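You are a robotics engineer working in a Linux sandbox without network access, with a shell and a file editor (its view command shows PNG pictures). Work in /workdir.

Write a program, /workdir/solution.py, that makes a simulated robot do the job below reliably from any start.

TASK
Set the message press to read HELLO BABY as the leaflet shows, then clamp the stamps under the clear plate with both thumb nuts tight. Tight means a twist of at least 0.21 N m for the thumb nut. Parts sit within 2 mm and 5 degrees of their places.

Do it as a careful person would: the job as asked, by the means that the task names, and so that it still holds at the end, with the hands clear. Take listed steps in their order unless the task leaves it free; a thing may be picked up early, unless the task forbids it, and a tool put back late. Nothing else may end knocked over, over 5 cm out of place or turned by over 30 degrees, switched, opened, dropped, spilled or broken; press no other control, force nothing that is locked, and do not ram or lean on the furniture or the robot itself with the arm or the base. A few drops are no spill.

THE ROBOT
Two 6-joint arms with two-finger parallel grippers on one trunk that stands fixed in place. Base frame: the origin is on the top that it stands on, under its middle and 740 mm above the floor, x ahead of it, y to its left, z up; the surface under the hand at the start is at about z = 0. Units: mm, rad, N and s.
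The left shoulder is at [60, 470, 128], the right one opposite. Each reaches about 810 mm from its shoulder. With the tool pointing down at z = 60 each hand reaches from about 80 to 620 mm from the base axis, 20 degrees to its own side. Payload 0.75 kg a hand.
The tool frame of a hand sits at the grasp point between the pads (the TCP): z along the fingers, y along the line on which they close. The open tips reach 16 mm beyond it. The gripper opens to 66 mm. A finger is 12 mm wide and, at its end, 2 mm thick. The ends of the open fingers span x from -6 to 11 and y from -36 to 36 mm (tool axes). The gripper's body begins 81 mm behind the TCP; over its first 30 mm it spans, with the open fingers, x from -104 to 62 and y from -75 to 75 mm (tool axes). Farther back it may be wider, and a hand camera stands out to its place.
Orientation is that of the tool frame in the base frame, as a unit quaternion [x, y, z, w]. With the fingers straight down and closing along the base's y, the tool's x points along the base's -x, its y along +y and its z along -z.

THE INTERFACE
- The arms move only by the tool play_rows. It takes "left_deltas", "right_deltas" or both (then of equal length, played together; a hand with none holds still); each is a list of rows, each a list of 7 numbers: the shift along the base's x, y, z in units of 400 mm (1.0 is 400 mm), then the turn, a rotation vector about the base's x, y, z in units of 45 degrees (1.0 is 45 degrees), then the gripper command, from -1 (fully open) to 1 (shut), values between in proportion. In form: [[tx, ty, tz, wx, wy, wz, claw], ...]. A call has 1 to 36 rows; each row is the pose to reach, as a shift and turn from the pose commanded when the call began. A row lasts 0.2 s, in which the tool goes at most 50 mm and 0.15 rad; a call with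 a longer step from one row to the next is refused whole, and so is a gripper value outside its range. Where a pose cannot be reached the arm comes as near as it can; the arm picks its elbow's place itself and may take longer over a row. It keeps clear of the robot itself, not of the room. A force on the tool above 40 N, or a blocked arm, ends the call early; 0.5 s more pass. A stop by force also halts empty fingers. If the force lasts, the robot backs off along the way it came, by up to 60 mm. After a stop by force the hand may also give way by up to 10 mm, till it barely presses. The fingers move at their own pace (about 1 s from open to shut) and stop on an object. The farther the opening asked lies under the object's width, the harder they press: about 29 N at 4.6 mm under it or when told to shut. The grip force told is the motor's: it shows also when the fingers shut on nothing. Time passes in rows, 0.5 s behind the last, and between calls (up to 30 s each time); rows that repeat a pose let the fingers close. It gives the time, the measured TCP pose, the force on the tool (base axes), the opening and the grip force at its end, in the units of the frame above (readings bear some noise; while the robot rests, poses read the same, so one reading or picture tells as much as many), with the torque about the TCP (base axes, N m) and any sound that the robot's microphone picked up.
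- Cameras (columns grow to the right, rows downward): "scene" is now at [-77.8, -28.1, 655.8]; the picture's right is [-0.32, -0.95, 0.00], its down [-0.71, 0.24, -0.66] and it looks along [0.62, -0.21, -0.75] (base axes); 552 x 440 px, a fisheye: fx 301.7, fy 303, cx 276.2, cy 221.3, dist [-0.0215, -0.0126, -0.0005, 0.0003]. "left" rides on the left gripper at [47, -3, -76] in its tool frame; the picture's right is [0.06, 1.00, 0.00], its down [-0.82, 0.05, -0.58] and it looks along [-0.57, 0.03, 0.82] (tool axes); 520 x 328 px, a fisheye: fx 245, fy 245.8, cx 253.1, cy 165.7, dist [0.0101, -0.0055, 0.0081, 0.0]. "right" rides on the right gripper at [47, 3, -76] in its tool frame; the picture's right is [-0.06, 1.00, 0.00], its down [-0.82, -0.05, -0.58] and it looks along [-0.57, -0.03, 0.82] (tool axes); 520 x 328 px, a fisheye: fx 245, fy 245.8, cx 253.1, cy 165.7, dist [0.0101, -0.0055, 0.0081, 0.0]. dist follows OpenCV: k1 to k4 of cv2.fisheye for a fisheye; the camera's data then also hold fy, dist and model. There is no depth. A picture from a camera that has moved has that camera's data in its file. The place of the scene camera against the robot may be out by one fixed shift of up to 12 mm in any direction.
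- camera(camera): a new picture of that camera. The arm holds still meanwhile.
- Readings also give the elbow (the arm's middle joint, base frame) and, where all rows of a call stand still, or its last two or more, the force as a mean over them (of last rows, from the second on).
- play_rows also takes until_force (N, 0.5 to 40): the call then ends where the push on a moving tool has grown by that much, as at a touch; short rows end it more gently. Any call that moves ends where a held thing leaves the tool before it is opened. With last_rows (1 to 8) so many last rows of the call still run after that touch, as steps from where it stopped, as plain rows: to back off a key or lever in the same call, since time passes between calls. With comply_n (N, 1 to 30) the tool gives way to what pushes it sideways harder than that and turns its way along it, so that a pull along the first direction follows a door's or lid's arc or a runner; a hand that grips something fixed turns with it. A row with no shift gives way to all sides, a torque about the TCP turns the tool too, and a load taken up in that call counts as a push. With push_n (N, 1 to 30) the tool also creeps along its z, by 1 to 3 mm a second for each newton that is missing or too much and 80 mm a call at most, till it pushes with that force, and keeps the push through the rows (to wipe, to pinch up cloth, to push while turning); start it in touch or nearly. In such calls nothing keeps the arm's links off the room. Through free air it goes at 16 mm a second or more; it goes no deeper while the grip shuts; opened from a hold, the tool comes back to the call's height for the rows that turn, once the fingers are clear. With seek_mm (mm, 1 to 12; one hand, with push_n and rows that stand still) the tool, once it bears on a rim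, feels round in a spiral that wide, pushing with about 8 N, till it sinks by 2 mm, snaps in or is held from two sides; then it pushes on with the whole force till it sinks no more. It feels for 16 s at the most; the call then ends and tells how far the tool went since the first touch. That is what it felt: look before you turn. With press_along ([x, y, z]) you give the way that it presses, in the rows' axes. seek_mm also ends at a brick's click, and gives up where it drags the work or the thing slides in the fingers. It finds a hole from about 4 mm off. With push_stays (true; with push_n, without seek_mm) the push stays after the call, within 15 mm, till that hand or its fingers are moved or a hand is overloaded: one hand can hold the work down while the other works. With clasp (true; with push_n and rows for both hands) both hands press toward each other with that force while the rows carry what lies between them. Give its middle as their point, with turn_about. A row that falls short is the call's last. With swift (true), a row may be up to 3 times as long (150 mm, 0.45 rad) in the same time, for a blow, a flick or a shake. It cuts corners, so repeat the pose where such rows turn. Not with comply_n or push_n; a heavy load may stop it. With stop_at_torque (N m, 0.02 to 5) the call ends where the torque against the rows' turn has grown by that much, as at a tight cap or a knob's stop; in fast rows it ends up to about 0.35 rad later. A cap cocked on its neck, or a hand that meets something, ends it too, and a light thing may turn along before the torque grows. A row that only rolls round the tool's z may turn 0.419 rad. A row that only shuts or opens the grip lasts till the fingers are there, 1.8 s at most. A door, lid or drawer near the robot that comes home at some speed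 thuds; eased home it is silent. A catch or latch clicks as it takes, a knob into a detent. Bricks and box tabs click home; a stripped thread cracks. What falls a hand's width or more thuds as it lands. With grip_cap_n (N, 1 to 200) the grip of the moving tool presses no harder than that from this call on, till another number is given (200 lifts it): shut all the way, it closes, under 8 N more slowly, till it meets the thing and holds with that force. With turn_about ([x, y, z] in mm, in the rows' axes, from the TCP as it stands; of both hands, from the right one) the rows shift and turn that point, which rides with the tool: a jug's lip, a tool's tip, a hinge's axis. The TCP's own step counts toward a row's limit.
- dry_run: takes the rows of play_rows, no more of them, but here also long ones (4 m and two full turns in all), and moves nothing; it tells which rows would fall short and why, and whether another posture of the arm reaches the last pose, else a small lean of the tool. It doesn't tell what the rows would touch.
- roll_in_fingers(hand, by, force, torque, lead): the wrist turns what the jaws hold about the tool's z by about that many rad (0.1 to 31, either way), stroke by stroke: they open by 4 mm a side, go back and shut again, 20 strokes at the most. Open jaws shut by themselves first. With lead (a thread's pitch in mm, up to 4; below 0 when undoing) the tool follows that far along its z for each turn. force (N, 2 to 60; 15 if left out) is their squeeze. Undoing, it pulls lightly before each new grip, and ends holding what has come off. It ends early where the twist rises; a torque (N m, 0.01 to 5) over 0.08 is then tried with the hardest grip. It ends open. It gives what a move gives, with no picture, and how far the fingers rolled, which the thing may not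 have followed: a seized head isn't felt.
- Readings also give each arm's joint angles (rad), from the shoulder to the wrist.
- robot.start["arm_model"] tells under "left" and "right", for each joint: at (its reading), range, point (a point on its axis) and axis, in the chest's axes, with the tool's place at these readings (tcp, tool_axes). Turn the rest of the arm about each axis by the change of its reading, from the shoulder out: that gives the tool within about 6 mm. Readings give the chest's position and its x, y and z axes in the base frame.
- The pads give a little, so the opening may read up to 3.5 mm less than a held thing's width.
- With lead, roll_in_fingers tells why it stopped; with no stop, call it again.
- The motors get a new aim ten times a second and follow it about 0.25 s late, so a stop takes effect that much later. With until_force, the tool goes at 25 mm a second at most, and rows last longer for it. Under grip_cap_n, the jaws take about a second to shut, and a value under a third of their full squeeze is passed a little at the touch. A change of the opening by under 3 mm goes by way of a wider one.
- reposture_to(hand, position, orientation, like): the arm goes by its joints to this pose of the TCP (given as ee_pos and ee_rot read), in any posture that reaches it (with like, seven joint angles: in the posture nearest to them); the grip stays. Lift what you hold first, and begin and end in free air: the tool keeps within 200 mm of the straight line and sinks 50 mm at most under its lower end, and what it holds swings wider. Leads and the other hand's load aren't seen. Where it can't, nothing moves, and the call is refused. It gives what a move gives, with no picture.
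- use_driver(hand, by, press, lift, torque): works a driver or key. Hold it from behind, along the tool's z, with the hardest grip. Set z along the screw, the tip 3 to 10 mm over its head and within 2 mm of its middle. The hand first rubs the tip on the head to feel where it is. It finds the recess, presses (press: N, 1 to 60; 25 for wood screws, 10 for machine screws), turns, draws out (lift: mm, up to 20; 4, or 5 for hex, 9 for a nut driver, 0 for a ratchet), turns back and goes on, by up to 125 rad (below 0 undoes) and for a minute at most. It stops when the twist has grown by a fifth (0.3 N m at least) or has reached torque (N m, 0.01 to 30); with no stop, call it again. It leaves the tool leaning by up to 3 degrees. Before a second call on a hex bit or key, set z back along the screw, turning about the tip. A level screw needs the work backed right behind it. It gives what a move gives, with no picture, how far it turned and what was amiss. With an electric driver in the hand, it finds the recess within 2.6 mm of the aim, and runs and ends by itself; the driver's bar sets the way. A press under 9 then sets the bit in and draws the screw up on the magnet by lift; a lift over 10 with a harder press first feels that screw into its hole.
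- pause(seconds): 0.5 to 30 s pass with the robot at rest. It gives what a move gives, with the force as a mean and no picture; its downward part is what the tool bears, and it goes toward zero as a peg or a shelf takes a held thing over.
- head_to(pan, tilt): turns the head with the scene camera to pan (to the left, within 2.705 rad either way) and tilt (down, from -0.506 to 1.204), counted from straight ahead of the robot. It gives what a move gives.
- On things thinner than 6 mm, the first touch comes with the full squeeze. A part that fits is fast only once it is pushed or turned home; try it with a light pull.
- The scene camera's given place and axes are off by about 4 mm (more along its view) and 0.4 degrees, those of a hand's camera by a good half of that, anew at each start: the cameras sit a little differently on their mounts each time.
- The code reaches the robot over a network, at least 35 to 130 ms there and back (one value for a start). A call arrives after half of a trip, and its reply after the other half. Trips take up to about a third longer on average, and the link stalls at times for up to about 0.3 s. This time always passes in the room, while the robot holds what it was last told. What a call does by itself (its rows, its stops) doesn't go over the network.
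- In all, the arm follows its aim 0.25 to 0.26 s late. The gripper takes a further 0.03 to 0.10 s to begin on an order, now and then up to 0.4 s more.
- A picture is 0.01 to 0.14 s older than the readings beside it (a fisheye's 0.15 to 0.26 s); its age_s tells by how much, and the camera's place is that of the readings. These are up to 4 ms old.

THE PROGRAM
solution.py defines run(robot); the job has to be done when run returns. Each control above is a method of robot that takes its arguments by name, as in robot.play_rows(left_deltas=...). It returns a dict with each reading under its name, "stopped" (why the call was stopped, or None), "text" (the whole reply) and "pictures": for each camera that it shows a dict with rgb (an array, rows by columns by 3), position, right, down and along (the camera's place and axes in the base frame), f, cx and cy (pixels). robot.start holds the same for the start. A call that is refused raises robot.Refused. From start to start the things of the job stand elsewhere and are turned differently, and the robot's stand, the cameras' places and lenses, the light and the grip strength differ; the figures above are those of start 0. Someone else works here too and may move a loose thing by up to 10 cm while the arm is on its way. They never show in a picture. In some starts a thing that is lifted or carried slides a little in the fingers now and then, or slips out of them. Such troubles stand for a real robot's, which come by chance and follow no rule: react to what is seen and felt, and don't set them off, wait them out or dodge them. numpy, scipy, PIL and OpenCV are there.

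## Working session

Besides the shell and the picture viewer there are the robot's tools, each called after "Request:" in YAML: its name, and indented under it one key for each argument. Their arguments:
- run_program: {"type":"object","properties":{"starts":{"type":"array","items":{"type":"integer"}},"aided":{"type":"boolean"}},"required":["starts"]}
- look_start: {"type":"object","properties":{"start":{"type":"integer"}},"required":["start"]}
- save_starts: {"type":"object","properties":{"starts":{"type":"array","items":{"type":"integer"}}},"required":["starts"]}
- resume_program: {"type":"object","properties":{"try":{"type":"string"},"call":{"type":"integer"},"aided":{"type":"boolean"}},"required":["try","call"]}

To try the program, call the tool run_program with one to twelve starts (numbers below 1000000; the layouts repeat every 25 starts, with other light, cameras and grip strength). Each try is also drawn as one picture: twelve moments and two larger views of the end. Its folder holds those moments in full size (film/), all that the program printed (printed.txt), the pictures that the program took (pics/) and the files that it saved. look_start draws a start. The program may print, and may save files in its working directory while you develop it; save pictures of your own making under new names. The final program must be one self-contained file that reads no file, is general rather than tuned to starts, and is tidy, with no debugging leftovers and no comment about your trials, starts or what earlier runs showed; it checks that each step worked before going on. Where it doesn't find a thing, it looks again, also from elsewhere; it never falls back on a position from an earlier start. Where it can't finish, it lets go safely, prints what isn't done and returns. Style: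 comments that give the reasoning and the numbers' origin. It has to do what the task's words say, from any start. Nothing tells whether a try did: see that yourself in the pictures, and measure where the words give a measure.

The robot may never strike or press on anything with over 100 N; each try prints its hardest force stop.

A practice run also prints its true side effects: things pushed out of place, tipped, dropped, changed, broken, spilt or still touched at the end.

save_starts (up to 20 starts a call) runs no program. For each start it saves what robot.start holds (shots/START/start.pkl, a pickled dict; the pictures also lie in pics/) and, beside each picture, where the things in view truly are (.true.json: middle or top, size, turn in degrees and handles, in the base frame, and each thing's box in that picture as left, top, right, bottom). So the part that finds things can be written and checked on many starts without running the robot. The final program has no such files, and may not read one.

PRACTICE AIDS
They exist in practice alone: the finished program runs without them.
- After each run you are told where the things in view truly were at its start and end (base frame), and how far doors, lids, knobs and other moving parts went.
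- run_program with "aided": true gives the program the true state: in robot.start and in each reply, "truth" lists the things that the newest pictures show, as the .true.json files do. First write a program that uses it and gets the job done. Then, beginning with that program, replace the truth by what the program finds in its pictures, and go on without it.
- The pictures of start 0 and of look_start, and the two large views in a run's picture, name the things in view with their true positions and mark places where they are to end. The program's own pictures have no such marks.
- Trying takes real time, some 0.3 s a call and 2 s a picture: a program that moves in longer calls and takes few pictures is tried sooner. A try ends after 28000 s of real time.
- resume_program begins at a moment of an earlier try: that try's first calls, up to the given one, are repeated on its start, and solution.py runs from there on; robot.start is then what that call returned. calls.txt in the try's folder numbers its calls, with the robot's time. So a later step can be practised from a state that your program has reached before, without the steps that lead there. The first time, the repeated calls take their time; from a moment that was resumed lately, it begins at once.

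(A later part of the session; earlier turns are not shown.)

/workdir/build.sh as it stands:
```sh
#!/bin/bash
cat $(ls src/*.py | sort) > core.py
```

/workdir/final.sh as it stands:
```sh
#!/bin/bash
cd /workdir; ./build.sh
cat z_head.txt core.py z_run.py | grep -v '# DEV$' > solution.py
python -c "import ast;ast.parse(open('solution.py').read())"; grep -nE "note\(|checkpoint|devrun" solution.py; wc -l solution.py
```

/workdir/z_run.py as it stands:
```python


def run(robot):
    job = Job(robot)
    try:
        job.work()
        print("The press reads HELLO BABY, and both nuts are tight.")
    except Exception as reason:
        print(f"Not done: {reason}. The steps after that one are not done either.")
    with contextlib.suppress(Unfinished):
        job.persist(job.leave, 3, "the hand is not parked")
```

```bash
cd /workdir; grep -nE "checkpoint|TROUBLE|stock|upright|tipped|measure|MOVE" runs/029_start138/notes.txt | head -50 | cut -c1-220; diff -r src_ctx11 src; echo "028_start138 160" > resume.txt
```

```text
1:[c0 v-1 t0] checkpoint 214
2:[c0 v-1 t0] checkpoint 214
3:[c0 v-1 t0] checkpoint 214
4:[c0 v-1 t0] checkpoint 214
5:[c0 v-1 t0] checkpoint 214
6:[c0 v-1 t0] checkpoint 214
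7:[c0 v-1 t0] checkpoint 214
8:[c0 v-1 t0] checkpoint 214
9:[c0 v-1 t0] checkpoint 214
10:[c0 v-1 t0] checkpoint 214
11:[c0 v-1 t0] TROUBLE the fingers find no room at the stamp A
12:[c2 v-1 t313] checkpoint 216
13:[c5 v0 t321] stock [('stamp', [-90.0, -102.0], 0.022), ('stamp', [-88.0, 118.0], 0.025), ('stamp F', [318.0, -12.0], 1.0), ('stamp', [54.0, -52.0], 0.023), ('stamp', [180.0, 228.0], 0.126)]
14:[c7 v1 t323]   upright A A 0.99 0.94 0.87
15:[c7 v1 t323] measure stamp A [  0.06  -0.4   -1.11 -14.2    5.82 369.84]
16:[c9 v2 t326]   upright E E 0.98 0.8 0.86
17:[c9 v2 t326] measure stamp E [  0.18  11.57  -8.38 188.35 257.51  63.48]
18:[c9 v2 t326] measure nut None
19:[c11 v3 t332]   upright E E 0.99 0.88 1.04
20:[c11 v3 t332] measure stamp E [  2.11  10.81 -11.01 192.79 225.23  56.16]
21:[c11 v3 t332] measure nut None
22:[c13 v4 t338]   upright E E 0.98 0.83 0.61
23:[c13 v4 t338] measure stamp E [  0.84  12.23  -8.58 201.82 244.93  62.5 ]
24:[c13 v4 t338] measure nut None
25:[c13 v4 t338] TROUBLE the fingers find no room at the stamp A
26:[c15 v4 t341] checkpoint 229
27:[c17 v5 t344] stock [('stamp', [-90.0, -102.0], 0.022), ('stamp', [-88.0, 118.0], 0.025), ('stamp', [54.0, -52.0], 0.023), ('stamp', [180.0, 226.0], 0.116)]
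28:[c19 v6 t346]   upright A A 0.99 0.93 0.64
29:[c19 v6 t346] measure stamp A [ -0.03   2.01  -0.92  -8.79   6.88 368.4 ]
30:[c19 v6 t346] MOVE stamp A [179.97 228.01   0.12] left 1.13 40.7 True [278.94 -15.25]
31:[c22 v7 t350]   upright A A 0.98 0.91 0.41
32:[c22 v7 t350] measure stamp A [ -0.25   0.85  -1.27   1.87 -13.2   22.33]
48:[c38 v12 t368] checkpoint 252
49:[c38 v12 t368] MOVE stamp B [186.99 322.46   0.17] left 1.07 40.7 True [278.92 -40.82]
50:[c41 v13 t374]   upright B B 0.98 0.89 0.33
51:[c41 v13 t374] measure stamp B [-0.22 -0.65 -1.27  7.59 -7.94 -6.61]
91:[c73 v26 t404] checkpoint 287
92:[c73 v26 t404] MOVE stamp Y [402.44  32.49   0.14] left 1.82 40.7 True [278.89 -66.39]
93:[c76 v27 t408]   upright Y Y 0.98 0.88 0.35
94:[c76 v27 t408] measure stamp Y [ -0.45  -0.1   -0.59   1.97 -14.5  -21.45]
130:[c96 v34 t440] checkpoint 310
131:[c96 v34 t440] MOVE plate [485.24 179.6    0.55] left 0.59 42.4 True [300.88 -28.06]
133:[c100 v35 t450] measure plate [ 0.58  0.85  0.17  5.01 -4.04  2.92]
150:[c115 v40 t467] checkpoint 329
151:[c115 v40 t467] checkpoint 329
152:[c115 v40 t467] MOVE nut [149.01 -70.99   0.16] left 0.44 41.4 True [300.96  55.94]
154:[c118 v41 t473] measure nut [ 1.28  1.39  0.18  5.02  5.37 -0.53]
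173:[c139 v47 t506] measure nut [ 2.82  0.65  1.56  4.3  -3.57  5.03]
179:[c148 v48 t524] measure nut [ 0.13 -0.81 -3.13  0.04  5.45 -0.89]
184:[c156 v49 t541] measure nut [-1.32 -0.26 -0.81  0.9  -3.14  0.87]
diff -r src_ctx11/i_find.py src/i_find.py
89c89
<         if letter == before and likeness > 0.7 and quality > 0.45:
---
>         if letter == before and likeness > 0.8 and quality > 0.45:
diff -r src_ctx11/l_place.py src/l_place.py
14c14
<         self.press, self.lift, self.active, self.lost = None, 0.0, None, None
---
>         self.press, self.lift, self.active, self.lost, self.fallen = None, 0.0, None, None, False
82c82
<         # From afar, the grey of the press passes for pink.
---
>         # The grey of the press can pass for pink, so it is searched only from near, once a stamp or nut has fallen.
84c84
<                      + press_boxes(self.press) * (near is None))
---
>                      + press_boxes(self.press) * (near is None or not self.fallen))
118a119,125
>     def doubt(self, *places):
>         """The loose things near these places are to be measured anew; what has not been made out is forgotten."""
>         for thing in [t for t in self.things if not t.placed and min(apart(t.middle, p) for p in places) < 80]:
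>             if not thing.measured:
>                 self.lose(thing, self.lost)
>             thing.measured, thing.looks, thing.strength = False, 0, 1.0
> 
172a180
>         self.fallen = True
diff -r src_ctx11/m_job.py src/m_job.py
150a151
>             self.fallen |= thing is not self.plate
164a166
>                 self.fallen |= thing is not self.plate
209a212
>             self.doubt(thing.pose, seat)
```

Request:
resume_program:
  try: "028_start138"
  call: 160

```text
start 138: the program ran to its end; ended at 812 s after 338 calls; force stops 0; side effects: none; picture: runs/030_start138/film.png
truly, at the start (base frame, mm): letter b stamp middle [182.0, 320.0, 11.0], turned -104.0 degrees; letter o stamp middle [146.0, 4.0, 11.0], turned -68.0 degrees; letter y stamp middle [397.0, 30.0, 11.0], turned 67.0 degrees; letter l stamp middle [93.0, 130.0, 11.0], turned -147.0 degrees; letter a stamp middle [175.0, 226.0, 11.0], turned -68.0 degrees; letter e stamp middle [386.0, -369.0, 11.0], turned -138.0 degrees; letter l stamp middle [276.0, -401.0, 11.0], turned 1.0 degrees; letter h stamp middle [401.0, -319.0, 11.0], turned 115.0 degrees; letter b stamp middle [430.0, -83.0, 11.0], turned 68.0 degrees; clamp plate middle [480.0, 176.0, 18.0], turned 16.0 degrees; thumb nut middle [144.0, -72.0, 8.0], turned 8.0 degrees; thumb nut middle [435.0, -256.0, 8.0], turned -141.0 degrees; press frame middle [295.0, -30.0, 28.0], turned -90.0 degrees; letter r stamp middle [312.0, -217.0, 15.0], turned -90.0 degrees; letter f stamp middle [258.0, 157.0, 15.0], turned -90.0 degrees; letter v stamp middle [258.0, -265.0, 15.0], turned -90.0 degrees
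truly, at the end (base frame, mm): letter b stamp middle [273.0, -43.0, 22.0], turned -90.0 degrees; letter o stamp middle [316.0, -81.0, 22.0], turned -90.0 degrees; letter y stamp middle [272.0, -68.0, 22.0], turned -90.0 degrees; letter l stamp middle [317.0, -56.0, 22.0], turned -90.0 degrees; letter a stamp middle [273.0, -17.0, 22.0], turned -90.0 degrees; letter e stamp middle [317.0, -5.0, 22.0], turned -90.0 degrees; letter l stamp middle [317.0, -30.0, 22.0], turned -90.0 degrees; letter h stamp middle [317.0, 21.0, 22.0], turned 90.0 degrees; letter b stamp middle [273.0, 8.0, 22.0], turned -90.0 degrees; clamp plate middle [294.0, -31.0, 51.0], turned 90.0 degrees; thumb nut middle [295.0, 54.0, 46.0], turned -40.0 degrees; thumb nut middle [294.0, -114.0, 46.0], turned -88.0 degrees; letter v stamp middle [258.0, -265.0, 15.0], turned -90.0 degrees; letter r stamp middle [312.0, -217.0, 15.0], turned -90.0 degrees; letter f stamp middle [258.0, 157.0, 15.0], turned -90.0 degrees
the nut at y = 84 withstands 0.39 N m
the nut at y = -84 withstands 0.44 N m
the nut at y = -84 withstands 0.47 N m
the nut at y = 84 withstands 0.45 N m
DONE
```

```bash
cd /workdir; ./final.sh; cat src/a_geom.py src/b_view.py
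```

```text
2085 solution.py
import collections
import contextlib
import copy
import functools
import itertools
import math

import cv2
import numpy as np
from scipy import ndimage

DEG = math.pi / 180
UP = np.array([0.0, 0.0, 1.0])


class Trouble(Exception):
    """A step did not work; the message tells what was seen or felt."""


class Unfinished(Exception):
    """The job cannot go on."""


# ------------------------------------------------------------------ poses (4 x 4, mm and rad)

def rot(vector):
    return cv2.Rodrigues(np.asarray(vector, float))[0]


def rotvec(matrix):
    return cv2.Rodrigues(np.ascontiguousarray(matrix[:3, :3]))[0].ravel()


def pose(place=(0, 0, 0), axes=np.eye(3)):
    result = np.eye(4)
    result[:3, :3], result[:3, 3] = axes, place
    return result


def flat(x, y, z=0.0, yaw=0.0):
    return pose((x, y, z), rot((0, 0, yaw)))


def inverse(p):
    return pose(-p[:3, :3].T @ p[:3, 3], p[:3, :3].T)


def apply(p, points):
    return np.asarray(points, float) @ p[:3, :3].T + p[:3, 3]


def from_twist(twist):
    return pose(twist[:3], rot(twist[3:]))


def to_twist(p):
    return np.r_[p[:3, 3], rotvec(p)]


def hand_down(yaw=0.0):
    """The tool's axes with the fingers straight down."""
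    return pose(axes=rot((0, 0, yaw)) @ rot((0, math.pi, 0)))


def raised(p, height):
    return pose((0, 0, height)) @ p


def yaw_of(p):
    return math.atan2(p[1, 0], p[0, 0])


def tilt_of(p):
    return math.acos(np.clip(p[2, 2], -1, 1))


def apart(a, b):
    """Distance on the table between two poses."""
    return float(np.hypot(*(a[:2, 3] - b[:2, 3])))


def wrap(angle):
    return (angle + math.pi) % (2 * math.pi) - math.pi


def unit(vectors):
    return vectors / (np.linalg.norm(vectors, axis=-1, keepdims=True) + 1e-12)


def spread(mm, rad):
    """Information matrix of a pose that is known to these standard deviations."""
    return np.diag(1 / np.r_[np.broadcast_to(mm, 3), np.broadcast_to(rad, 3)] ** 2)


def box(p, low, high):
    """A box in the frame p, as the pose of its middle and its half sizes."""
    low, high = np.asarray(low, float), np.asarray(high, float)
    return p @ pose((low + high) / 2), (high - low) / 2


def moved(p, boxes):
    return [(p @ middle, half) for middle, half in boxes]


def corners(boxes):
    signs = np.array(list(itertools.product((1, -1), repeat=3)))
    return np.vstack([apply(middle, signs * half) for middle, half in boxes])


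def column(p, radius, low, high):
    """An upright cylinder, as the four boxes of an octagon."""
    return [box(p @ flat(0, 0, 0, k * 45 * DEG), (-radius, -0.41 * radius, low), (radius, 0.41 * radius, high))
            for k in range(4)]


def clearance(points, boxes):
    """Least distance of the points from the boxes; below zero inside one."""
    if not boxes:
        return np.inf
    middles, halves = map(np.array, zip(*boxes))
    beyond = np.abs(middles[:, :3, :3].swapaxes(1, 2) @ (np.ascontiguousarray(points.T) - middles[:, :3, 3:]))
    beyond -= halves[..., None]
    deepest = beyond.max(axis=1).min()
    return float(deepest if deepest < 0 else np.sqrt((np.maximum(beyond, 0) ** 2).sum(axis=1).min()))


def hidden(points, boxes):
    """Which points (camera frame) lie behind one of the boxes."""
    result = np.zeros(len(points), bool)
    for middle, half in boxes:
        eye = -middle[:3, 3] @ middle[:3, :3]
        rays = points @ middle[:3, :3] + 1e-9
        # The box is shrunk a little so that it does not hide its own outline.
        a, b = (0.15 - half - eye) / rays, (half - 0.15 - eye) / rays
        enter, leave = np.minimum(a, b).max(axis=1), np.maximum(a, b).min(axis=1)
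        result |= (enter < leave) & (enter < 1) & (leave > 0)
    return result


# ------------------------------------------------------------------ pictures and outline fitting

STEP, INK, TEAL, PINK, DARK, CLEAR = range(6)      # what a picture shows across a line of a model


def lines(path, kind, pitch, margin=1.5, closed=False):
    """Samples (place, direction, kind) along a polyline; blur rounds corners, so they are left out."""
    path = np.asarray(path, float)
    samples = []
    for a, b in zip(path, np.roll(path, -1, axis=0) if closed else path[1:]):
        length = np.linalg.norm(b - a)
        inner = max(length - 2 * margin, 0.0)
        count = int(inner / pitch) + 1
        for s in (np.arange(count) + 0.5) / count * inner + (length - inner) / 2:
            samples.append(np.r_[a + (b - a) * s / length, (b - a) / length, kind])
    return np.array(samples)


def rectangle(half_x, half_y, z, kind, pitch, margin=1.5, at=(0, 0)):
    path = [(at[0] + sx * half_x, at[1] + sy * half_y, z) for sx, sy in ((1, 1), (-1, 1), (-1, -1), (1, -1))]
    return lines(path, kind, pitch, margin, closed=True)


def circle(radius, z, kind, count, at=(0, 0)):
    a = np.arange(count) * 2 * math.pi / count
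    c, s, zero = np.cos(a), np.sin(a), np.zeros(count)
    return np.c_[at[0] + radius * c, at[1] + radius * s, zero + z, -s, c, zero, zero + kind]


def placed(p, samples):
    return np.c_[apply(p, samples[:, :3]), samples[:, 3:6] @ p[:3, :3].T, samples[:, 6]]


class View:
    """A picture with its lens, the camera's pose, and a mask of what the fingers cover."""

    def __init__(self, picture):
        self.focal = np.array([picture["f"], picture.get("fy", picture["f"])])
        self.centre = np.array([picture["cx"], picture["cy"]])
        self.bend = np.asarray(picture.get("dist", np.zeros(4)), float)
        axes = np.array([picture["right"], picture["down"], picture["along"]], float).T
        u, _, vt = np.linalg.svd(axes)
        self.pose = pose(picture["position"], u @ vt)
        self.rgb = np.asarray(picture["rgb"], np.float32)
        red, green, blue = np.moveaxis(self.rgb, 2, 0)
        self.grey = self.rgb.mean(axis=2)
        self.layers = np.dstack([self.grey, red - green, blue - green])
        self.size = np.array(self.grey.shape[::-1])
        # The fisheye leaves the corners of the picture black.
        black = ndimage.binary_opening(self.rgb.max(axis=2) < 14, iterations=2)
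        self.covered = ndimage.binary_dilation(black, iterations=4)

    def ground(self):
        """The commonest colour of a hand's picture is the table's."""
        return np.median(self.rgb[~self.covered], axis=0)

    def _bent(self, angle):
        return angle * (1 + sum(k * angle ** (2 * i + 2) for i, k in enumerate(self.bend)))

    def project(self, points):
        """Pixels of points in the camera's frame."""
        radius = np.hypot(points[..., 0], points[..., 1]) + 1e-9
        angle = np.minimum(np.arctan2(radius, points[..., 2]), 1.5)
        return points[..., :2] * (self._bent(angle) / radius)[..., None] * self.focal + self.centre

    def pixels(self, points):
        """Pixels of points in the base frame."""
        return self.project(apply(inverse(self.pose), points))

    def rays(self, pixels):
        plane = (np.asarray(pixels, float) - self.centre) / self.focal
        bent = np.linalg.norm(plane, axis=-1) + 1e-9
        angle = bent
        for _ in range(5):
            angle = angle * bent / self._bent(angle)
        return np.concatenate([plane * (np.sin(angle) / bent)[..., None], np.cos(angle)[..., None]], axis=-1)

    def on_level(self, pixels, height):
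        """Where the pixels' rays meet a level plane."""
        rays = self.rays(pixels) @ self.pose[:3, :3].T
        return self.pose[:3, 3] + rays * ((height - self.pose[2, 3]) / np.minimum(rays[..., 2], -1e-3))[..., None]

    def sample(self, image, pixels):
        grid = pixels.astype(np.float32).reshape(-1, pixels.shape[-2], 2)
        values = cv2.remap(image, grid, None, cv2.INTER_LINEAR, borderMode=cv2.BORDER_REPLICATE)
        return values.reshape(pixels.shape[:-1] + image.shape[2:])

    def shows(self, pixels):
        inside = np.all((pixels > 2) & (pixels < self.size - 3), axis=-1)
        columns, rows = np.moveaxis(np.clip(np.round(pixels), 0, self.size - 1).astype(int), -1, 0)
        return inside & ~self.covered[rows, columns]

    def answers(self, samples, reach):
        """How strongly the picture shows each sample's (camera frame) line, at offsets across it."""
        points, directions, kind = samples[:, :3], samples[:, 3:6], samples[:, 6]
        at = self.project(points)
        along = unit(self.project(points + 0.3 * directions) - at)
        normal = np.c_[along[:, 1], -along[:, 0]]       # to the left, where a signed outline has its inside
        offsets = np.arange(-reach - 4, reach + 4.1, 0.5)
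        track = at[:, None] + normal[:, None] * offsets[None, :, None]
        profile = sum(self.sample(self.layers, track + side * along[:, None]) for side in (-1, 0, 1)) / 3
        slope = ndimage.gaussian_filter1d(profile, 1.3 + reach / 10, axis=1, order=1) * 2
        answer = np.sqrt(slope[..., 0] ** 2 + 2 * (slope[..., 1:] ** 2).sum(axis=2))
        answer[kind == TEAL] = -2 * slope[kind == TEAL, :, 1]
        answer[kind == PINK] = slope[kind == PINK, :, 1]
        answer[kind == DARK] = -slope[kind == DARK, :, 0]
        if np.any(kind == CLEAR):
            # The clear plate takes about 4 % of the red from what lies under it; far stronger steps are not its edge.
            tint = profile[kind == CLEAR, :, 1] / (profile[kind == CLEAR, :, 0] + 8)
            faint = -1000 * ndimage.gaussian_filter1d(tint, 1.8 + reach / 10, axis=1, order=1)
            answer[kind == CLEAR] = faint * (ndimage.maximum_filter1d(np.abs(faint), 11, axis=1) < 22)
        if np.any(kind == INK):
            # An ink stroke is 1.7 mm wide: the filter is matched to its width in this picture.
            width = 1.7 * self.focal[0] / np.linalg.norm(points[kind == INK], axis=1).mean()
            sigma = max(0.9, 0.35 * width)
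            bend = ndimage.gaussian_filter1d(profile[kind == INK, :, 0], 2 * sigma, axis=1, order=2)
            answer[kind == INK] = 4 * sigma * bend
        return at, normal, offsets[7:-7], answer[:, 7:-7]

    def slopes(self, p, local, normal):
        """How far each point moves along its normal, in pixels, per mm and rad of the model's pose."""
        points = apply(p, local)
        at = self.project(points)
        slope = np.stack([np.einsum("ij,ij->i", self.project(points + 0.05 * axis) - at, normal) / 0.05
                          for axis in p[:3, :3].T], axis=1)
        return np.c_[slope, np.cross(local, slope)]

    def fit(self, samples, guess, prior, reaches=(6, 2, 2), own=(), others=(), start=None):
        """Moves a model (its pose in the camera's frame) till its lines lie on the picture's.

        prior is the information on the guess; own (model frame) and others (camera frame) are boxes
        that may hide lines. Each reach is how many pixels are searched across the lines in one round.
        """
        p, result = guess if start is None else start, Fit(guess, np.zeros((6, 6)), 0.0, 0)
        for reach in reaches:
            points = apply(p, samples[:, :3])
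            seen = samples[self.shows(self.project(points)) & ~hidden(points, moved(p, own) + list(others))]
            if len(seen) < 6:
                break
            at, normal, offsets, answer = self.answers(placed(p, seen), reach)
            jacobian, off = self.slopes(p, seen[:, :3], normal), to_twist(inverse(guess) @ p)
            if reach > 3:
                p = p @ from_twist(best_step(answer, offsets, jacobian, prior, off))
                continue
            shift, weight = nearest_peaks(answer, offsets)
            step = np.zeros(6)
            for _ in range(5):
                # Cauchy weights; neighbouring samples err alike, so each counts as good to 0.7 pixel.
                miss = shift - jacobian @ step
                trust = weight / (1 + (miss / (0.25 * reach)) ** 2) / 0.7 ** 2
                information = jacobian.T @ (jacobian * trust[:, None])
                step += np.linalg.solve(information + prior, jacobian.T @ (trust * miss) - prior @ (off + step))
            p = p @ from_twist(step)
            result = Fit(p, information, float(np.mean(weight * np.exp(-0.5 * (miss / 0.8) ** 2))), len(seen))
        return result


def best_step(answer, offsets, jacobian, prior, off):
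    """Random search for the step that most lines favour together, so that no single one traps the fit."""
    merit = np.clip(answer, -3, 30)
    merit = np.pad(merit / (np.abs(merit) + 8), ((0, 0), (1, 1)))
    # Steps are drawn from the prior, narrowed so that the lines stay within the offsets searched.
    width = np.linalg.inv(prior + jacobian.T @ jacobian / len(jacobian) * (2.5 / offsets[-1]) ** 2)
    middle, random, best = np.zeros(6), np.random.default_rng(0), (-np.inf, None)
    for _ in range(5):
        steps = middle + random.standard_normal((800, 6)) @ np.linalg.cholesky(width).T
        steps[0] = middle if best[1] is None else best[1]
        places = np.clip(np.round((steps @ jacobian.T - offsets[0]) * 2).astype(int) + 1, 0, merit.shape[1] - 1)
        scores = merit[np.arange(len(merit)), places].sum(axis=1)
        scores -= 0.5 * np.einsum("ij,jk,ik->i", steps + off, prior, steps + off)
        top = steps[np.argsort(-scores)[:20]]
        best, middle = (scores.max(), top[0]), top[:5].mean(axis=0)
        width = 0.2 * width + 0.8 * np.cov(top.T)
    return best[1]


def nearest_peaks(answer, offsets):
    """The offset of the likeliest line for each sample, and a weight (zero: none found)."""
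    peaks = (answer[:, 1:-1] >= answer[:, :-2]) & (answer[:, 1:-1] > answer[:, 2:])
    merit = peaks * np.sqrt(np.clip(answer[:, 1:-1], 0, 25)) * np.exp(-0.5 * (offsets[1:-1] / (0.6 * offsets[-1])) ** 2)
    best, rows = merit.argmax(axis=1) + 1, np.arange(len(answer))
    before, top, after = answer[rows, best - 1], answer[rows, best], answer[rows, best + 1]
    shift = offsets[best] + np.clip(0.25 * (before - after) / (before - 2 * top + after - 1e-9), -0.5, 0.5)
    # The grain gives slopes of about 1 grey level a pixel; from 6 on an edge counts in full.
    return shift, np.clip((top - 1.2) / 5, 0, 1) * (merit.max(axis=1) > 0)


class Fit:
    """A fitted pose, its information matrix, the share of lines that agree, and how many were in view."""

    def __init__(self, p, information, quality, count):
        self.pose, self.information, self.quality, self.count = p, information, quality, count
```

```bash
cd /workdir; sed -n 70,200p src/c_models.py; cat src/d_kin.py src/e_arm.py
```

```text
def edges(block, pitch):
    middle, (x, y, z) = block
    uprights = [lines([(a * x, b * y, -z), (a * x, b * y, z)], STEP, pitch, 2) for a in (1, -1) for b in (1, -1)]
    return placed(middle, np.vstack([rectangle(x, y, side * z, STEP, pitch, 2) for side in (1, -1)] + uprights))


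@functools.cache
def stamp_lines(letter, foot=False):
    """The head's edges and the letter's strokes; the foot shows only on a stamp that has tipped over."""
    parts = [edges(HEAD, 2.5)] + [lines(stroke, INK, 1.5, 1.3) for stroke in strokes(letter)]
    return np.vstack(parts + [edges(FOOT, 2)[edges(FOOT, 2)[:, 2] < 4.9]] * foot)


# The press's frame lies on the table under its middle, with x away from the robot.
DECK, SEAT = 22.0, 11.0         # heights of the deck, and of a seated stamp's lowest point
POCKETS = [(21.95, (2 - i) * 25.57) for i in range(5)] + [(-21.95, (1.5 - i) * 25.57) for i in range(4)]


def press_lines(eye, letters=()):
    """The deck, its brackets, the (pocket, letter)s set so far and the other pockets, seen from eye (press frame)."""
    samples = [rectangle(43.95, 100, DECK, STEP, 5, 4)]
    for at, letter in letters:
        face = stamp_lines(letter)[stamp_lines(letter)[:, 2] > FACE - 0.1]
        samples.append(placed(flat(*at, SEAT), face[::2]))
    for at in sorted(set(POCKETS) - dict(letters).keys()):
        ledge = rectangle(10.9, 9.3, DECK - 7.9, DARK, 4.5, 2, at)
        rays = eye - ledge[:, :3]
        hiding = (rays[:, 0] * ledge[:, 4] - rays[:, 1] * ledge[:, 3]) / rays[:, 2] * 7.9
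        samples += [rectangle(13.2, 11.4, DECK, DARK, 4.5, 3, at), ledge[hiding < 1.4]]
    bracket = np.array([(44.5, 76), (54.95, 76), (54.95, 112), (24, 112), (24, 100.5)])
    for signs in itertools.product((1, -1), repeat=2):
        samples.append(lines(np.c_[bracket * signs, np.full(5, DECK - 1.9)], STEP, 5, 2))
    return np.vstack(samples)


def facing(samples, eye):
    """Which samples of a level outline lie on its side toward the eye."""
    rays = eye - samples[:, :3]
    return rays[:, 0] * samples[:, 4] > rays[:, 1] * samples[:, 3]


# The plate's frame lies under its middle, with y along it as on the press.
STUDS = [(0, 84), (0, -84)]
KNOB, KNOB_RIM = box(np.eye(4), (-12, -12, 19), (12, 12, 35)), 31.3
SHEET = box(np.eye(4), (-39, -99, 0), (39, 99, 5))


def plate_lines(eye, dark=False):
    """The outlines of sheet and knob. Flat on the table the sheet looks dark; elsewhere only its tint shows."""
    knob = circle(14, KNOB_RIM, TEAL, 28), circle(13.4, 18.7, TEAL, 28)
    sheet = [rectangle(39.2, 99, 1, STEP, 5, 8) if dark else rectangle(40, 100.3, z, CLEAR, 5, 8) for z in (4.7, 0.3)]
    return np.vstack([ring[facing(ring, eye) == near] for rings in (sheet, knob) for near, ring in enumerate(rings)])


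# A nut is a disc with eight lobes, one of them along x, on a narrower hub.
def nut_lines(eye):
    def ring(z, kind):
        angles = (np.arange(8)[:, None] * 45 + (-15, -7, 0, 7, 15)).ravel() * DEG + np.array([[0], [0.01]])
        radii = 13.25 + 1.1 * np.abs(np.cos(4 * angles))
        at, ahead = np.stack([radii * np.cos(angles), radii * np.sin(angles), np.full(angles.shape, z)], axis=-1)
        return np.c_[at, unit(ahead - at), np.full(len(at), kind)]

    near = facing(ring(15, PINK), eye)
    return np.vstack([ring(15, PINK)[~near], ring(15, STEP)[near], ring(5, PINK)[near], circle(3.14, 15, DARK, 12)])


def press_boxes(p):
    """The base plate, the deck in its brackets, and the two studs on their posts."""
    posts = [box(p @ flat(*at), (-r, -r, 0), (r, r, top)) for at in STUDS for r, top in ((9, 33), (3, 49))]
    return [box(p, (-64, -122, 0), (64, 122, 8)), box(p, (-55, -112, 0), (55, 112, 20)),
            box(p, (-44, -100, 0), (44, 100, DECK))] + posts


def leaflet_box(p, depth, margin=0):
    """The leaflet is 420 mm wide and leans back by 193 mm over 265 mm; p lies on its lower edge."""
    return box(p @ pose(axes=rot((0, math.atan2(193, 265), 0))), (0, -210 - margin, 0), (depth, 210 + margin, 328))


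# The robot's own parts: the mast leans back from its collar and flange; an arm's base has a housing behind it.
FLANGE = column(flat(0, 0), 40, 0, 60) + column(flat(0, 0), 52, 0, 30)
MAST = FLANGE + column(pose((0, 0, 70), rot((0, -0.3, 0))), 29, -20, 450)


def base_boxes(shoulder):
    p = flat(*shoulder[:2])
    return column(p, 78, 0, 175) + column(p, 105, 0, 20) + [box(p, (-200, -55, 0), (0, 55, 75))]

# ------------------------------------------------------------------ an arm's geometry

JOINTS = [0, 1, 3, 4, 5, 6]     # the readings list seven joints, of which the third is fixed


class Linkage:
    """Waist, shoulder, elbow and a roll-pitch-roll wrist, with the sizes of the robot's arm model."""

    def __init__(self, model, chest):
        points = np.array(model["point"])[JOINTS] + chest
        self.limits = np.array(model["range"])[JOINTS]
        self.hand = float(np.sign(model["axis"][0][2]))
        self.shoulder = points[1]
        reach = points[2] - points[1]
        self.upper = np.linalg.norm(reach)
        self.crank = math.atan2((reach @ rot((0, 0, self.hand * model["at"][0])))[0], reach[2]) - model["at"][1]
        self.fore = np.linalg.norm(points[4] - points[2])
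        self.tool = np.linalg.norm(np.array(model["tcp"]) + chest - points[4])

    def frames(self, q):
        """The frames behind the waist, shoulder, elbow, forearm roll and wrist, and the tool's."""
        s = self.hand
        steps = (pose(self.shoulder, rot((0, 0, s * q[0]))), pose(axes=rot((0, q[1], 0))),
                 pose(self.upper * np.array([math.sin(self.crank), 0, math.cos(self.crank)]), rot((0, q[2], 0))),
                 flat(0, 0, self.fore, s * q[3]), pose(axes=rot((0, q[4], 0))), flat(0, 0, self.tool, s * q[5]))
        return list(itertools.accumulate(steps, np.matmul))

    def forward(self, q):
        return self.frames(q)[-1]

    def jacobian(self, q):
        frames = self.frames(q)
        axes = np.array([f[:3, 1] if i in (1, 2, 4) else self.hand * f[:3, 2] for i, f in enumerate(frames)])
        return np.c_[np.cross(axes, frames[-1][:3, 3] - np.array([f[:3, 3] for f in frames])), axes].T

    def backward(self, p):
        """Joint angles with the elbow up, or None beyond the arm's length."""
        x, y, z = p[:3, 3] - self.tool * p[:3, 2] - self.shoulder
        waist, out = math.atan2(y, x), math.hypot(x, y)
        length = math.hypot(out, z)
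        cosine = (length ** 2 - self.upper ** 2 - self.fore ** 2) / (2 * self.upper * self.fore)
        if abs(cosine) >= 1:
            return None
        bend = math.acos(cosine)
        lift = math.atan2(out, z) - math.atan2(self.fore * math.sin(bend), self.upper + self.fore * cosine)
        wrist = (rot((0, 0, waist)) @ rot((0, lift + bend, 0))).T @ p[:3, :3]
        return np.array([self.hand * waist, lift - self.crank, bend + self.crank,
                         self.hand * math.atan2(wrist[1, 2], wrist[0, 2]), math.acos(np.clip(wrist[2, 2], -1, 1)),
                         self.hand * math.atan2(wrist[2, 1], -wrist[2, 0])])

    def loads(self, q):
        """Measures of the weight's lever on the upper arm, the forearm and the hand."""
        frames = self.frames(q)
        lever = np.cross(frames[-1][:3, 2], UP)
        return np.array([math.sin(q[1] + self.crank), math.sin(q[1] + q[2]),
                         -self.hand * lever @ frames[3][:3, 2], -lever @ frames[4][:3, 1]])



# ------------------------------------------------------------------ moving a soft arm

FULL_OPENING = 66.0
ROW_MM, ROW_RAD = 42.0, 0.125       # a full step; the robot takes 50 mm and 0.15 rad a row
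READING_ERROR = 1.3e-3              # the joints are read in steps of 1.5 mrad


class Arm:
    """One arm with its camera. Poses are where the tool truly is, as far as the camera has shown."""

    def __init__(self, robot, name):
        self.robot, self.name = robot, name
        self.link = Linkage(robot.start["arm_model"][name], np.array(robot.start["chest position"]))
        self.reply = robot.start
        self.q = self.reading()
        # A joint moves only once its aim leads it by this much (rad); the first guess is refined on the way.
        self.friction = np.array([4.2, 10.0, 8.5, 3.0, 3.0, 4.0]) * 1e-3
        self.way = np.zeros(6)
        self.doubt = np.array([np.full(6, 0.005 ** 2), np.zeros(6), (0.2 * self.friction) ** 2])
        self.aim = self.aim_for(self.q, self.way)
        self.asked, self.touching = FULL_OPENING, False
        self.load, self.held = None, None       # what the fingers hold, and its pose in the tool's frame
        self.idle = [0.13]                      # twists read while the wrist rolled freely, in N m
        self.errors = np.zeros(10)
        self.base = np.eye(4)           # the robot's base frame on the scene camera's map
        self.mount = inverse(self.link.forward(self.q)) @ View(robot.start["pictures"][name]).pose

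    def reading(self):
        return np.array(self.reply[self.name + "_joint angles"])[JOINTS]

    @property
    def opening(self):
        return self.reply[self.name + "_grip_width"]

    @property
    def pose(self):
        return self.pose_at(self.q)

    @property
    def held_up(self):
        """How far the hand stays above where it was sent, in mm."""
        return self.pose_at(self.reading())[2, 3] - self.pose[2, 3]

    @property
    def bears(self):
        """Whether the hand presses on something: on a free way down, the joints' friction reads as 4.5 N at most."""
        return self.reply[self.name + "_ft_force"][2] > 6

    @property
    def rolled(self):
        return self.link.hand * self.q[5]

    @property
    def twist(self):
        """The torque against a clockwise roll, the wrist's own friction included."""
        return self.reply[self.name + "_moment"][2]

    @property
    def shoulder(self):
        return apply(self.base, self.link.shoulder)

    def bend(self, q):
        """True minus read joint angles: six offsets, and four gives that grow with the load."""
        (upper, fore, twist, hand), errors = self.link.loads(q), self.errors
        return errors[:6] + (0, errors[6] * upper + errors[7] * fore, errors[8] * (fore - 1), errors[9] * twist,
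                             errors[9] * hand, 0)

    def pose_at(self, q):
        return self.base @ self.link.forward(q + self.bend(q))

    def takes(self, q, margin):
        """Whether q keeps a margin from the joints' limits, and from a straight elbow or wrist."""
        inside = np.all((q > self.link.limits[:, 0] + margin) & (q < self.link.limits[:, 1] - margin))
        return inside and q[2] - self.link.crank > 0.16 + 2 * margin and q[4] > 0.1 + 2 * margin and abs(q[3]) < 1.7

    def joints_for(self, p, margin=0.06):
        """The readings that put the tool at p, or None."""
        q = self.link.backward(inverse(self.base) @ p)
        if q is None:
            return None
        q = q - self.bend(q)
        return q if self.takes(q, margin) else None

    def lead(self, q, way):
        """How much of each joint's friction its aim has to make up for; the shoulder's grows with its load."""
        return way * (1, 0.6 + 0.75 * abs(self.link.loads(q)[0]), 1, 1, 1, 1)

    def aim_for(self, q, way):
        """The command that holds the joints at q: against their sag, and against the friction of their last way."""
        upper, fore, twist, hand = self.link.loads(q)
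        sag = np.array([0, 15 * upper + 7.5 * fore, 11 * fore, 8 * twist, 10 * hand, 0]) * 1e-3
        return self.link.forward(q - sag + self.friction * self.lead(q, way))

    def straight(self, start, p):
        """Joint path along a straight line of the tool, or None."""
        first = self.pose_at(start)
        shift, turn = p[:3, 3] - first[:3, 3], rotvec(p[:3, :3] @ first[:3, :3].T)
        count = 1 + int(max(np.linalg.norm(shift) / 15, np.linalg.norm(turn) / 0.1))
        path = [start]
        for share in np.arange(1, count + 1) / count:
            q = self.joints_for(pose(first[:3, 3] + share * shift, rot(share * turn) @ first[:3, :3]), 0.02)
            if q is None or np.abs(q - path[-1]).max() > 0.6:
                return None
            path.append(q)
        return path[1:]

    def go(self, *poses, **options):
        """Moves in straight lines through the poses."""
        path = [self.q]
        for p in poses:
            part = self.straight(path[-1], p)
            if part is None:
                raise Trouble(f"the {self.name} arm does not reach {np.round(p[:3, 3])}")
            path += part
        self.follow(path, **options)

    def lower(self, p):
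        """Comes down to p. Gives how far above it the hand stays, in mm.

        At its full length the arm may land 10 mm off, so it aims high and makes up the rest by its readings.
        """
        self.go(raised(p, 14))
        self.go(raised(p, 2), touching=True)
        for step in range(5):
            gap = (self.pose - p)[2, 3] + self.held_up
            note("  lower", gap, self.held_up, self.reply[self.name + "_ft_force"][2])  # DEV
            if gap < 1.2 or self.bears or step == 4:
                return gap
            self.go(raised(self.pose, -min(gap, 6)), touching=True)

    def follow(self, path, **options):
        """Moves along a joint path, easing in and out so that the joints do not swing past its end."""
        frames = [self.link.forward(q) for q in path]
        steps = [to_twist(inverse(a) @ b) for a, b in zip(frames, frames[1:])]
        length = np.cumsum([0] + [1e-6 + max(np.linalg.norm(s[:3]) / ROW_MM, np.linalg.norm(s[3:]) / ROW_RAD)
                                  for s in steps])
        marks, step = [length[-1]], 0.06
        while marks[-1] > step:
            marks.append(marks[-1] - step)
            step = min(2.2 * step, 1, 0.3 + 0.5 * marks[-1])
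        self.play([np.array([np.interp(mark, length, joint) for joint in np.transpose(path)]) for mark in marks[::-1]],
                  **options)

    def roll(self, angle, step, **options):
        """Rolls the wrist alone to this angle, counted clockwise from above, by up to step a row."""
        goal = np.r_[self.q[:5], self.link.hand * angle]
        self.play(np.linspace(self.q, goal, 2 + int(abs(angle - self.rolled) / step))[1:], rest=2, **options)

    def rows(self, aims):
        return {self.name + "_deltas": [[*map(float, (a[:3, 3] - self.aim[:3, 3]) / 400),
                                         *map(float, rotvec(a[:3, :3] @ self.aim[:3, :3].T) / (45 * DEG)),
                                         1 - 2 * self.asked / FULL_OPENING] for a in aims]}

    def play(self, path, opening=None, touching=False, rest=1, **options):
        """Plays one row for each joint vector. With touching, the hand may be held back by what it meets."""
        self.asked = self.asked if opening is None else opening
        before, way_before, q, aims = self.q, self.way, self.q, [self.aim]
        for after in path:
            self.way = np.where(np.abs(after - q) > 2e-4, np.sign(after - q), self.way)
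            q, last = after, aims[-1]
            step = to_twist(inverse(last) @ self.aim_for(q, self.way))
            most = 0.147 if np.abs(step[:5]).max() > 1e-6 else 0.415        # a pure roll may be faster
            parts = 1 + int(max(np.linalg.norm(step[:3]) / 49, np.linalg.norm(step[3:]) / most))
            aims += [last @ from_twist(step * (i + 1) / parts) for i in range(parts)]
        aims = aims[1:] + aims[-1:] * rest
        for first in range(0, len(aims), 36):
            self.reply = self.robot.play_rows(**self.rows(aims[first:first + 36]), **options)
            self.aim = aims[first:first + 36][-1]
            if self.reply["stopped"] or "out of reach" in self.reply["text"]:
                self.lose_track()
                raise Trouble(f"the {self.name} arm was stopped: {self.reply['stopped'] or 'out of reach'}")
        self.touching = touching
        if touching:
            self.q = q
        else:
            self.settle(q, self.lead(q, self.way) - self.lead(before, way_before), np.linalg.norm(q - before))

    def settle(self, planned, turned, travel):
        """A Kalman filter for each joint weighs plan against reading, and learns the friction from reversals."""
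        place, both, friction = self.doubt
        place = place + 2 * turned * both + turned ** 2 * friction + 0.0004 ** 2 + (0.006 * min(travel, 1)) ** 2
        both = both + turned * friction
        surprise, total = self.reading() - planned, place + READING_ERROR ** 2
        self.q = self.reading() + np.clip((place / total - 1) * surprise, -0.0025, 0.0025)
        self.friction = np.clip(self.friction - both / total * np.clip(surprise, -0.006, 0.006), 1e-3, 0.02)
        self.doubt = np.array([place - place ** 2 / total, both - place * both / total,
                               friction - both ** 2 / total + 0.0001 ** 2])
        self.aim = self.aim_for(self.q, self.way)

    def lose_track(self):
        """After a stop or one of the robot's own routines, the command lies near the readings."""
        self.q, self.way = self.reading(), np.zeros(6)
        self.aim = self.aim_for(self.q, self.way)
        self.doubt[:2] = ((0.02 ** 2,), (0,))

    def grip(self, opening, **options):
        """Moves only the fingers; such a row lasts till they are there."""
        self.asked = opening
        row = [0.0] * 6 + [1 - 2 * opening / FULL_OPENING]
        self.reply = self.robot.play_rows(**{self.name + "_deltas": [row, row]}, **options)

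    def look(self):
        """A picture of the hand's camera, placed by the joints and with the fingers masked."""
        view = View(self.robot.camera(camera=self.name)["pictures"][self.name])
        view.pose = self.pose_at(self.reading() if self.touching else self.q) @ self.mount
        self.mask_fingers(view, self.opening)
        return view

    def mask_fingers(self, view, opening):
        mask = np.zeros(view.grey.shape, np.uint8)
        for side in (1, -1):
            points = np.vstack([finger_slice(opening, side, back) for back in range(0, 60, 6)])
            outline = view.project(apply(inverse(self.mount), points))
            cv2.fillConvexPoly(mask, cv2.convexHull(outline.round().astype(np.int32)), 1)
        view.covered = view.covered | (cv2.dilate(mask, np.ones((7, 7), np.uint8)) > 0)
```

```bash
cd /workdir; cat src/g_routes.py src/h_calibrate.py
```

```text
# ------------------------------------------------------------------ ways through the room

TABLE = box(np.eye(4), (-2000, -2000, -100), (2000, 2000, 0))


def robot_boxes(arms):
    return moved(arms[0].base, MAST) + [b for arm in arms for b in moved(arm.base, base_boxes(arm.link.shoulder))]


class Space:
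    """What one arm has to keep clear of: the given boxes, the table, the mast and its own base."""

    def __init__(self, arm, boxes, load=None):
        self.arm, self.load = arm, np.zeros((0, 3)) if load is None else load
        self.mast = moved(arm.base, MAST)
        self.boxes = boxes + [TABLE]
        self.body = robot_boxes([arm])
        # Ways lead 14 mm above all low things: a load that slips has then not far to fall.
        tops = [middle[2, 3] + np.abs(middle[2, :3]) @ half for middle, half in boxes]
        self.ceiling = 14 + max([top for top in tops if top < 100], default=50)

    def points(self, p, opening):
        return apply(p, np.vstack([hand_points(round(opening)), self.load]))

    def gaps(self, q, opening):
        """Clearance from the room, and from the robot itself, which counts the forearm (35 mm thick) too."""
        frames = self.arm.link.frames(q)
        forearm = apply(self.arm.base, np.linspace(frames[2][:3, 3], frames[3][:3, 3], 12))
        points = self.points(self.arm.pose_at(q), opening)
        return clearance(points, self.boxes), min(clearance(points, self.body), clearance(forearm, self.mast) - 35)

    def aloft(self, q):
        """The way from q up over the low things; at the arm's full length it also draws in."""
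        p = self.arm.pose_at(q)
        rise = self.ceiling - self.points(p, FULL_OPENING)[:, 2].min()
        if rise < 3:
            return []
        inward = unit((self.arm.shoulder - p[:3, 3]) * (1, 1, 0))
        for share in (0, 0.2, 0.5, 1):
            path = self.arm.straight(q, pose(rise * (UP + share * inward)) @ p)
            if path:
                return path
        return []

    def across(self, a, b):
        """Joint path along a straight line of the TCP, with the hand rolling evenly, or None."""
        first, last = self.arm.pose_at(a), self.arm.pose_at(b)
        count = 2 + int(max(np.linalg.norm(last[:3, 3] - first[:3, 3]) / 20, np.abs(b - a).max() / 0.12))
        path = []
        for share in np.arange(1, count) / count:
            q, between = a + share * (b - a), first + share * (last - first)
            along = unit(between[:3, 2])
            side = unit(np.cross(along, (1, 0, 0)))
            found = self.arm.link.backward(inverse(self.arm.base) @ pose(
                between[:3, 3], np.array([np.cross(side, along), side, along]).T))
            if found is None:
                return None
            path.append(np.r_[(found - self.arm.bend(found))[:5], q[5]])
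        return path + [b] if all(self.arm.takes(q, 0.02) for q in path) else None

    def swing(self, a, b):
        count = 2 + int(np.abs(b - a).max() / 0.06)
        return list(np.linspace(a, b, count)[1:])

    def drawn_in(self, q, radius, height):
        """The joints that hold the hand straight down, this far out in the direction that the arm has at q."""
        direction = self.arm.link.hand * q[0]
        place = apply(flat(*self.arm.link.shoulder[:2], height, direction), (radius, 0, 0))
        return np.r_[self.arm.link.backward(pose(place) @ hand_down(direction))[:5], q[5]]

    def route(self, goal, opening):
        """The shortest of a few ways to the joints goal that keeps well clear, or else the clearest.

        That is 12 mm from the room, and 30 mm from the robot, which may refuse to come nearer to itself.
        The way comes in two legs: up and across, and down.
        """
        start = self.arm.q
        up, down = self.aloft(start), self.aloft(goal)
        a, b = ([start] + up)[-1], ([goal] + down)[-1]
        wanted = np.min([(13, 31), self.gaps(a, opening), self.gaps(b, opening)], axis=0) - 1
        stops = [[]] + [[self.drawn_in(q, radius, height) for q in ends] for radius, height in
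                        ((400, 150), (320, 150), (400, 280), (280, 250))
                        for ends in ([a], [b], [np.r_[a[:5], b[5]]], [np.r_[b[:5], a[5]]], [a, b])]
        best = (-np.inf, None)
        for between, join in itertools.product(stops, (self.across, self.swing)):
            parts = [join(*ends) for ends in itertools.pairwise([a, *between, b])]
            if None in parts:
                continue
            middle = list(itertools.chain(*parts))
            least = np.min([self.gaps(q, opening) for q in middle], axis=0)
            best = max(best, (np.inf if all(least >= wanted) else least.min(), middle), key=lambda way: way[0])
            if best[0] == np.inf:
                break
        if best[0] < min(*wanted, 2):
            raise Trouble(f"no clear way for the {self.arm.name} arm")
        return up + best[1], ([goal] + down)[-2::-1]

    def travel(self, p, opening=None):
        """The hand halts between the legs: the lagging joints would cut the corner and stick 10 mm off."""
        goal = self.arm.joints_for(p, 0.02)
        if goal is None:
            raise Trouble(f"the {self.arm.name} arm does not reach {np.round(p[:3, 3])}")
        width = self.arm.opening if opening is None else max(opening, self.arm.opening)
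        for leg in filter(None, self.route(goal, width)):
            self.arm.follow([self.arm.q] + leg, opening=opening)

    def viewpoint(self, target, depth, yaws=range(0, 360, 45), leans=(0, 20, 35, -20)):
        """The handiest pose that has the target this far ahead of the open fingers, or None."""
        outward = unit((target - self.arm.shoulder) * (1, 1, 0))
        best = (np.inf, None)
        for yaw, lean in itertools.product(yaws, leans):
            p = pose(target, rot(np.cross(outward, UP) * lean * DEG)) @ hand_down(yaw * DEG) @ pose((10, 0, -depth))
            q = self.arm.joints_for(p, 0.1)
            if q is None:
                continue
            cost = leans.index(lean) * 2 + np.abs(q - self.arm.q).max()
            if cost < best[0] and min(self.gaps(q, FULL_OPENING)) > 20:
                best = (cost, p)
        return best[1]


# ------------------------------------------------------------------ learning where an arm truly is

def seat_camera(arm):
    """The camera sits a few mm off its given place; the fingers in its first picture tell by how much."""
    view = View(arm.robot.start["pictures"][arm.name])
    fit = view.fit(finger_lines(arm.opening), inverse(arm.mount), spread(2.5, 0.004), (12, 8, 4, 2, 2))
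    arm.mount = inverse(fit.pose)


def bracket_search(view, guess, doubt, seed):
    """Random search, with this covariance, for the pose that puts the press's four brackets on teal."""
    teal = np.log((view.rgb[..., 1] + 8) / (view.rgb[..., 0] + 8))
    teal = np.clip((teal - np.percentile(teal[~view.covered], 35)) / 0.1 - 1, 0, 1) * (view.grey > 45) * ~view.covered
    on = [(50, y, 18) for y in (80, 88, 96, 106)] + [(x, 106, 18) for x in (27, 34, 42)]
    off = [(36, 84, 20), (28, 92, 20), (50, 60, 18), (8, 106, 18), (68, 90, 8), (68, 115, 8), (40, 126, 8)]
    points = np.vstack([np.array(on + off) * (a, b, 1) for a in (1, -1) for b in (1, -1)])
    weights = np.tile([1] * len(on) + [-1] * len(off), 4)
    random, best, root = np.random.default_rng(seed), np.zeros(6), np.linalg.cholesky(doubt)
    for narrowing, blur in ((1.2, 4), (0.7, 3), (0.4, 2.5), (0.25, 2), (0.15, 1.5), (0.1, 1.5)):
        draws = best + random.standard_normal((3000, 6)) * narrowing
        draws[0] = best
        errors = draws @ root.T
        pixels = view.project(apply(guess, points + np.cross(errors[:, None, 3:], points) + errors[:, None, :3]))
        found = view.sample(cv2.GaussianBlur(teal.astype(np.float32), (0, 0), blur), pixels) * view.shows(pixels)
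        best = draws[np.argmax(found @ weights - 0.15 * (draws ** 2).sum(axis=1))]
    return guess @ from_twist(root @ best)


class Calibration:
    """Least squares for an arm's joint errors and for its base's place on the map, from fits of the press."""

    # The wrist's offsets make up most of the 2 to 6 degrees that the tool may be off; the gives come from its weight.
    USUAL = np.array([0, 0, 0, 0, 0, 0, 0.004, -0.003, -0.015, -0.003, 0, 0, 0])
    WIDTHS = np.array([0.018, 0.015, 0.015, 0.06, 0.04, 0.06, 0.005, 0.005, 0.005, 0.005, 7, 7, 0.01])
    SCATTER = np.linalg.inv(spread(0.7, 0.004))     # what the joints' steps and friction add to each fit's error

    def __init__(self, arm, press):
        self.arm, self.press, self.sightings = arm, press, []
        self.values, self.doubt = self.USUAL, np.eye(13)
        self.set(self.values)

    def set(self, values):
        self.arm.errors = values[:10]
        self.arm.base = self.press @ flat(values[10], values[11], 0, values[12]) @ inverse(self.press)

    def miss(self, values, q, seen):
        """How far the press, as seen from the camera at q, lies from where these values would have it."""
        self.set(values)
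        return to_twist(inverse(self.arm.pose_at(q) @ self.arm.mount @ seen) @ self.press)

    def misses(self, values):
        parts = [(values - self.USUAL) / self.WIDTHS]
        for q, fit in self.sightings:
            scatter = 4 * np.linalg.inv(fit.information + 1e-6 * np.eye(6)) + self.SCATTER
            miss = np.linalg.solve(np.linalg.cholesky(scatter), self.miss(values, q, fit.pose))
            parts.append(miss / (1 + miss @ miss / 40) ** 0.25)
        return np.concatenate(parts)

    def slopes(self, function):
        steps = np.array([function(self.values + 0.01 * step) for step in np.diag(self.WIDTHS)])
        return (steps - function(self.values)).T / 0.01

    def add(self, view):
        """Finds the press in a picture, as far off as the values are still in doubt, and learns from it."""
        guess = inverse(view.pose) @ self.press
        slopes = self.slopes(lambda values: self.miss(values, self.arm.q, guess))
        doubt = slopes @ self.doubt @ slopes.T + 6 * self.SCATTER
        for seed in range(4):
            start = bracket_search(view, guess, doubt, seed)
            model = press_lines(inverse(start)[:3, 3])
            fit = view.fit(model, guess, np.linalg.inv(4 * doubt), (8, 4, 2, 2), start=start)
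            note("calibrate", self.arm.name, seed, fit.quality, fit.count, to_twist(inverse(guess) @ fit.pose))  # DEV
            if fit.quality > 0.55 and fit.count > 80:
                self.sightings.append((self.arm.q, fit))
                break
        for _ in range(6):
            slopes = self.slopes(self.misses)
            self.doubt = np.linalg.inv(slopes.T @ slopes)
            self.values = self.values - self.doubt @ slopes.T @ self.misses(self.values) * self.WIDTHS
        self.set(self.values)


def calibrate(arm, press, boxes):
    """Looks at the press with the hand turned and leaning in several ways, till five pictures fit well."""
    calibration, side = Calibration(arm, press), math.copysign(1, arm.shoulder[1])
    for yaw, lean, depth in ((-80, 0, 135), (-170, 0, 110), (-110, 15, 100), (-40, 22, 100), (20, -10, 85),
                             (-135, 15, 130), (60, 10, 110), (-90, 0, 150), (0, 20, 140)):
        space = Space(arm, boxes)
        p = space.viewpoint(apply(press, (0, 10 * side, DECK)), depth, [side * yaw], (lean, lean + 14, lean + 28))
        if p is not None and len(calibration.sightings) < 5:
            space.travel(p, FULL_OPENING)
            calibration.add(arm.look())
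    note("errors", arm.errors * 1e3, arm.base[:2, 3], arm.friction * 1e3)  # DEV
    if len(calibration.sightings) < 3:
        raise Trouble(f"the {arm.name} hand's camera does not find the press")
```

```bash
cd /workdir; ./final.sh; cp solution.py final_031.py; md5sum solution.py; awk 'length>120' solution.py | wc -l; python -m pyflakes solution.py 2>&1 | head; grep -nE "open\(|pickle|truth|import " solution.py
```

```text
2085 solution.py
df3dbc234e915c20e9af542c79bcca0a  solution.py
0
python3.13: No module named pyflakes
6:import collections
7:import contextlib
8:import copy
9:import functools
10:import itertools
11:import math
13:import cv2
14:import numpy as np
15:from scipy import ndimage
```

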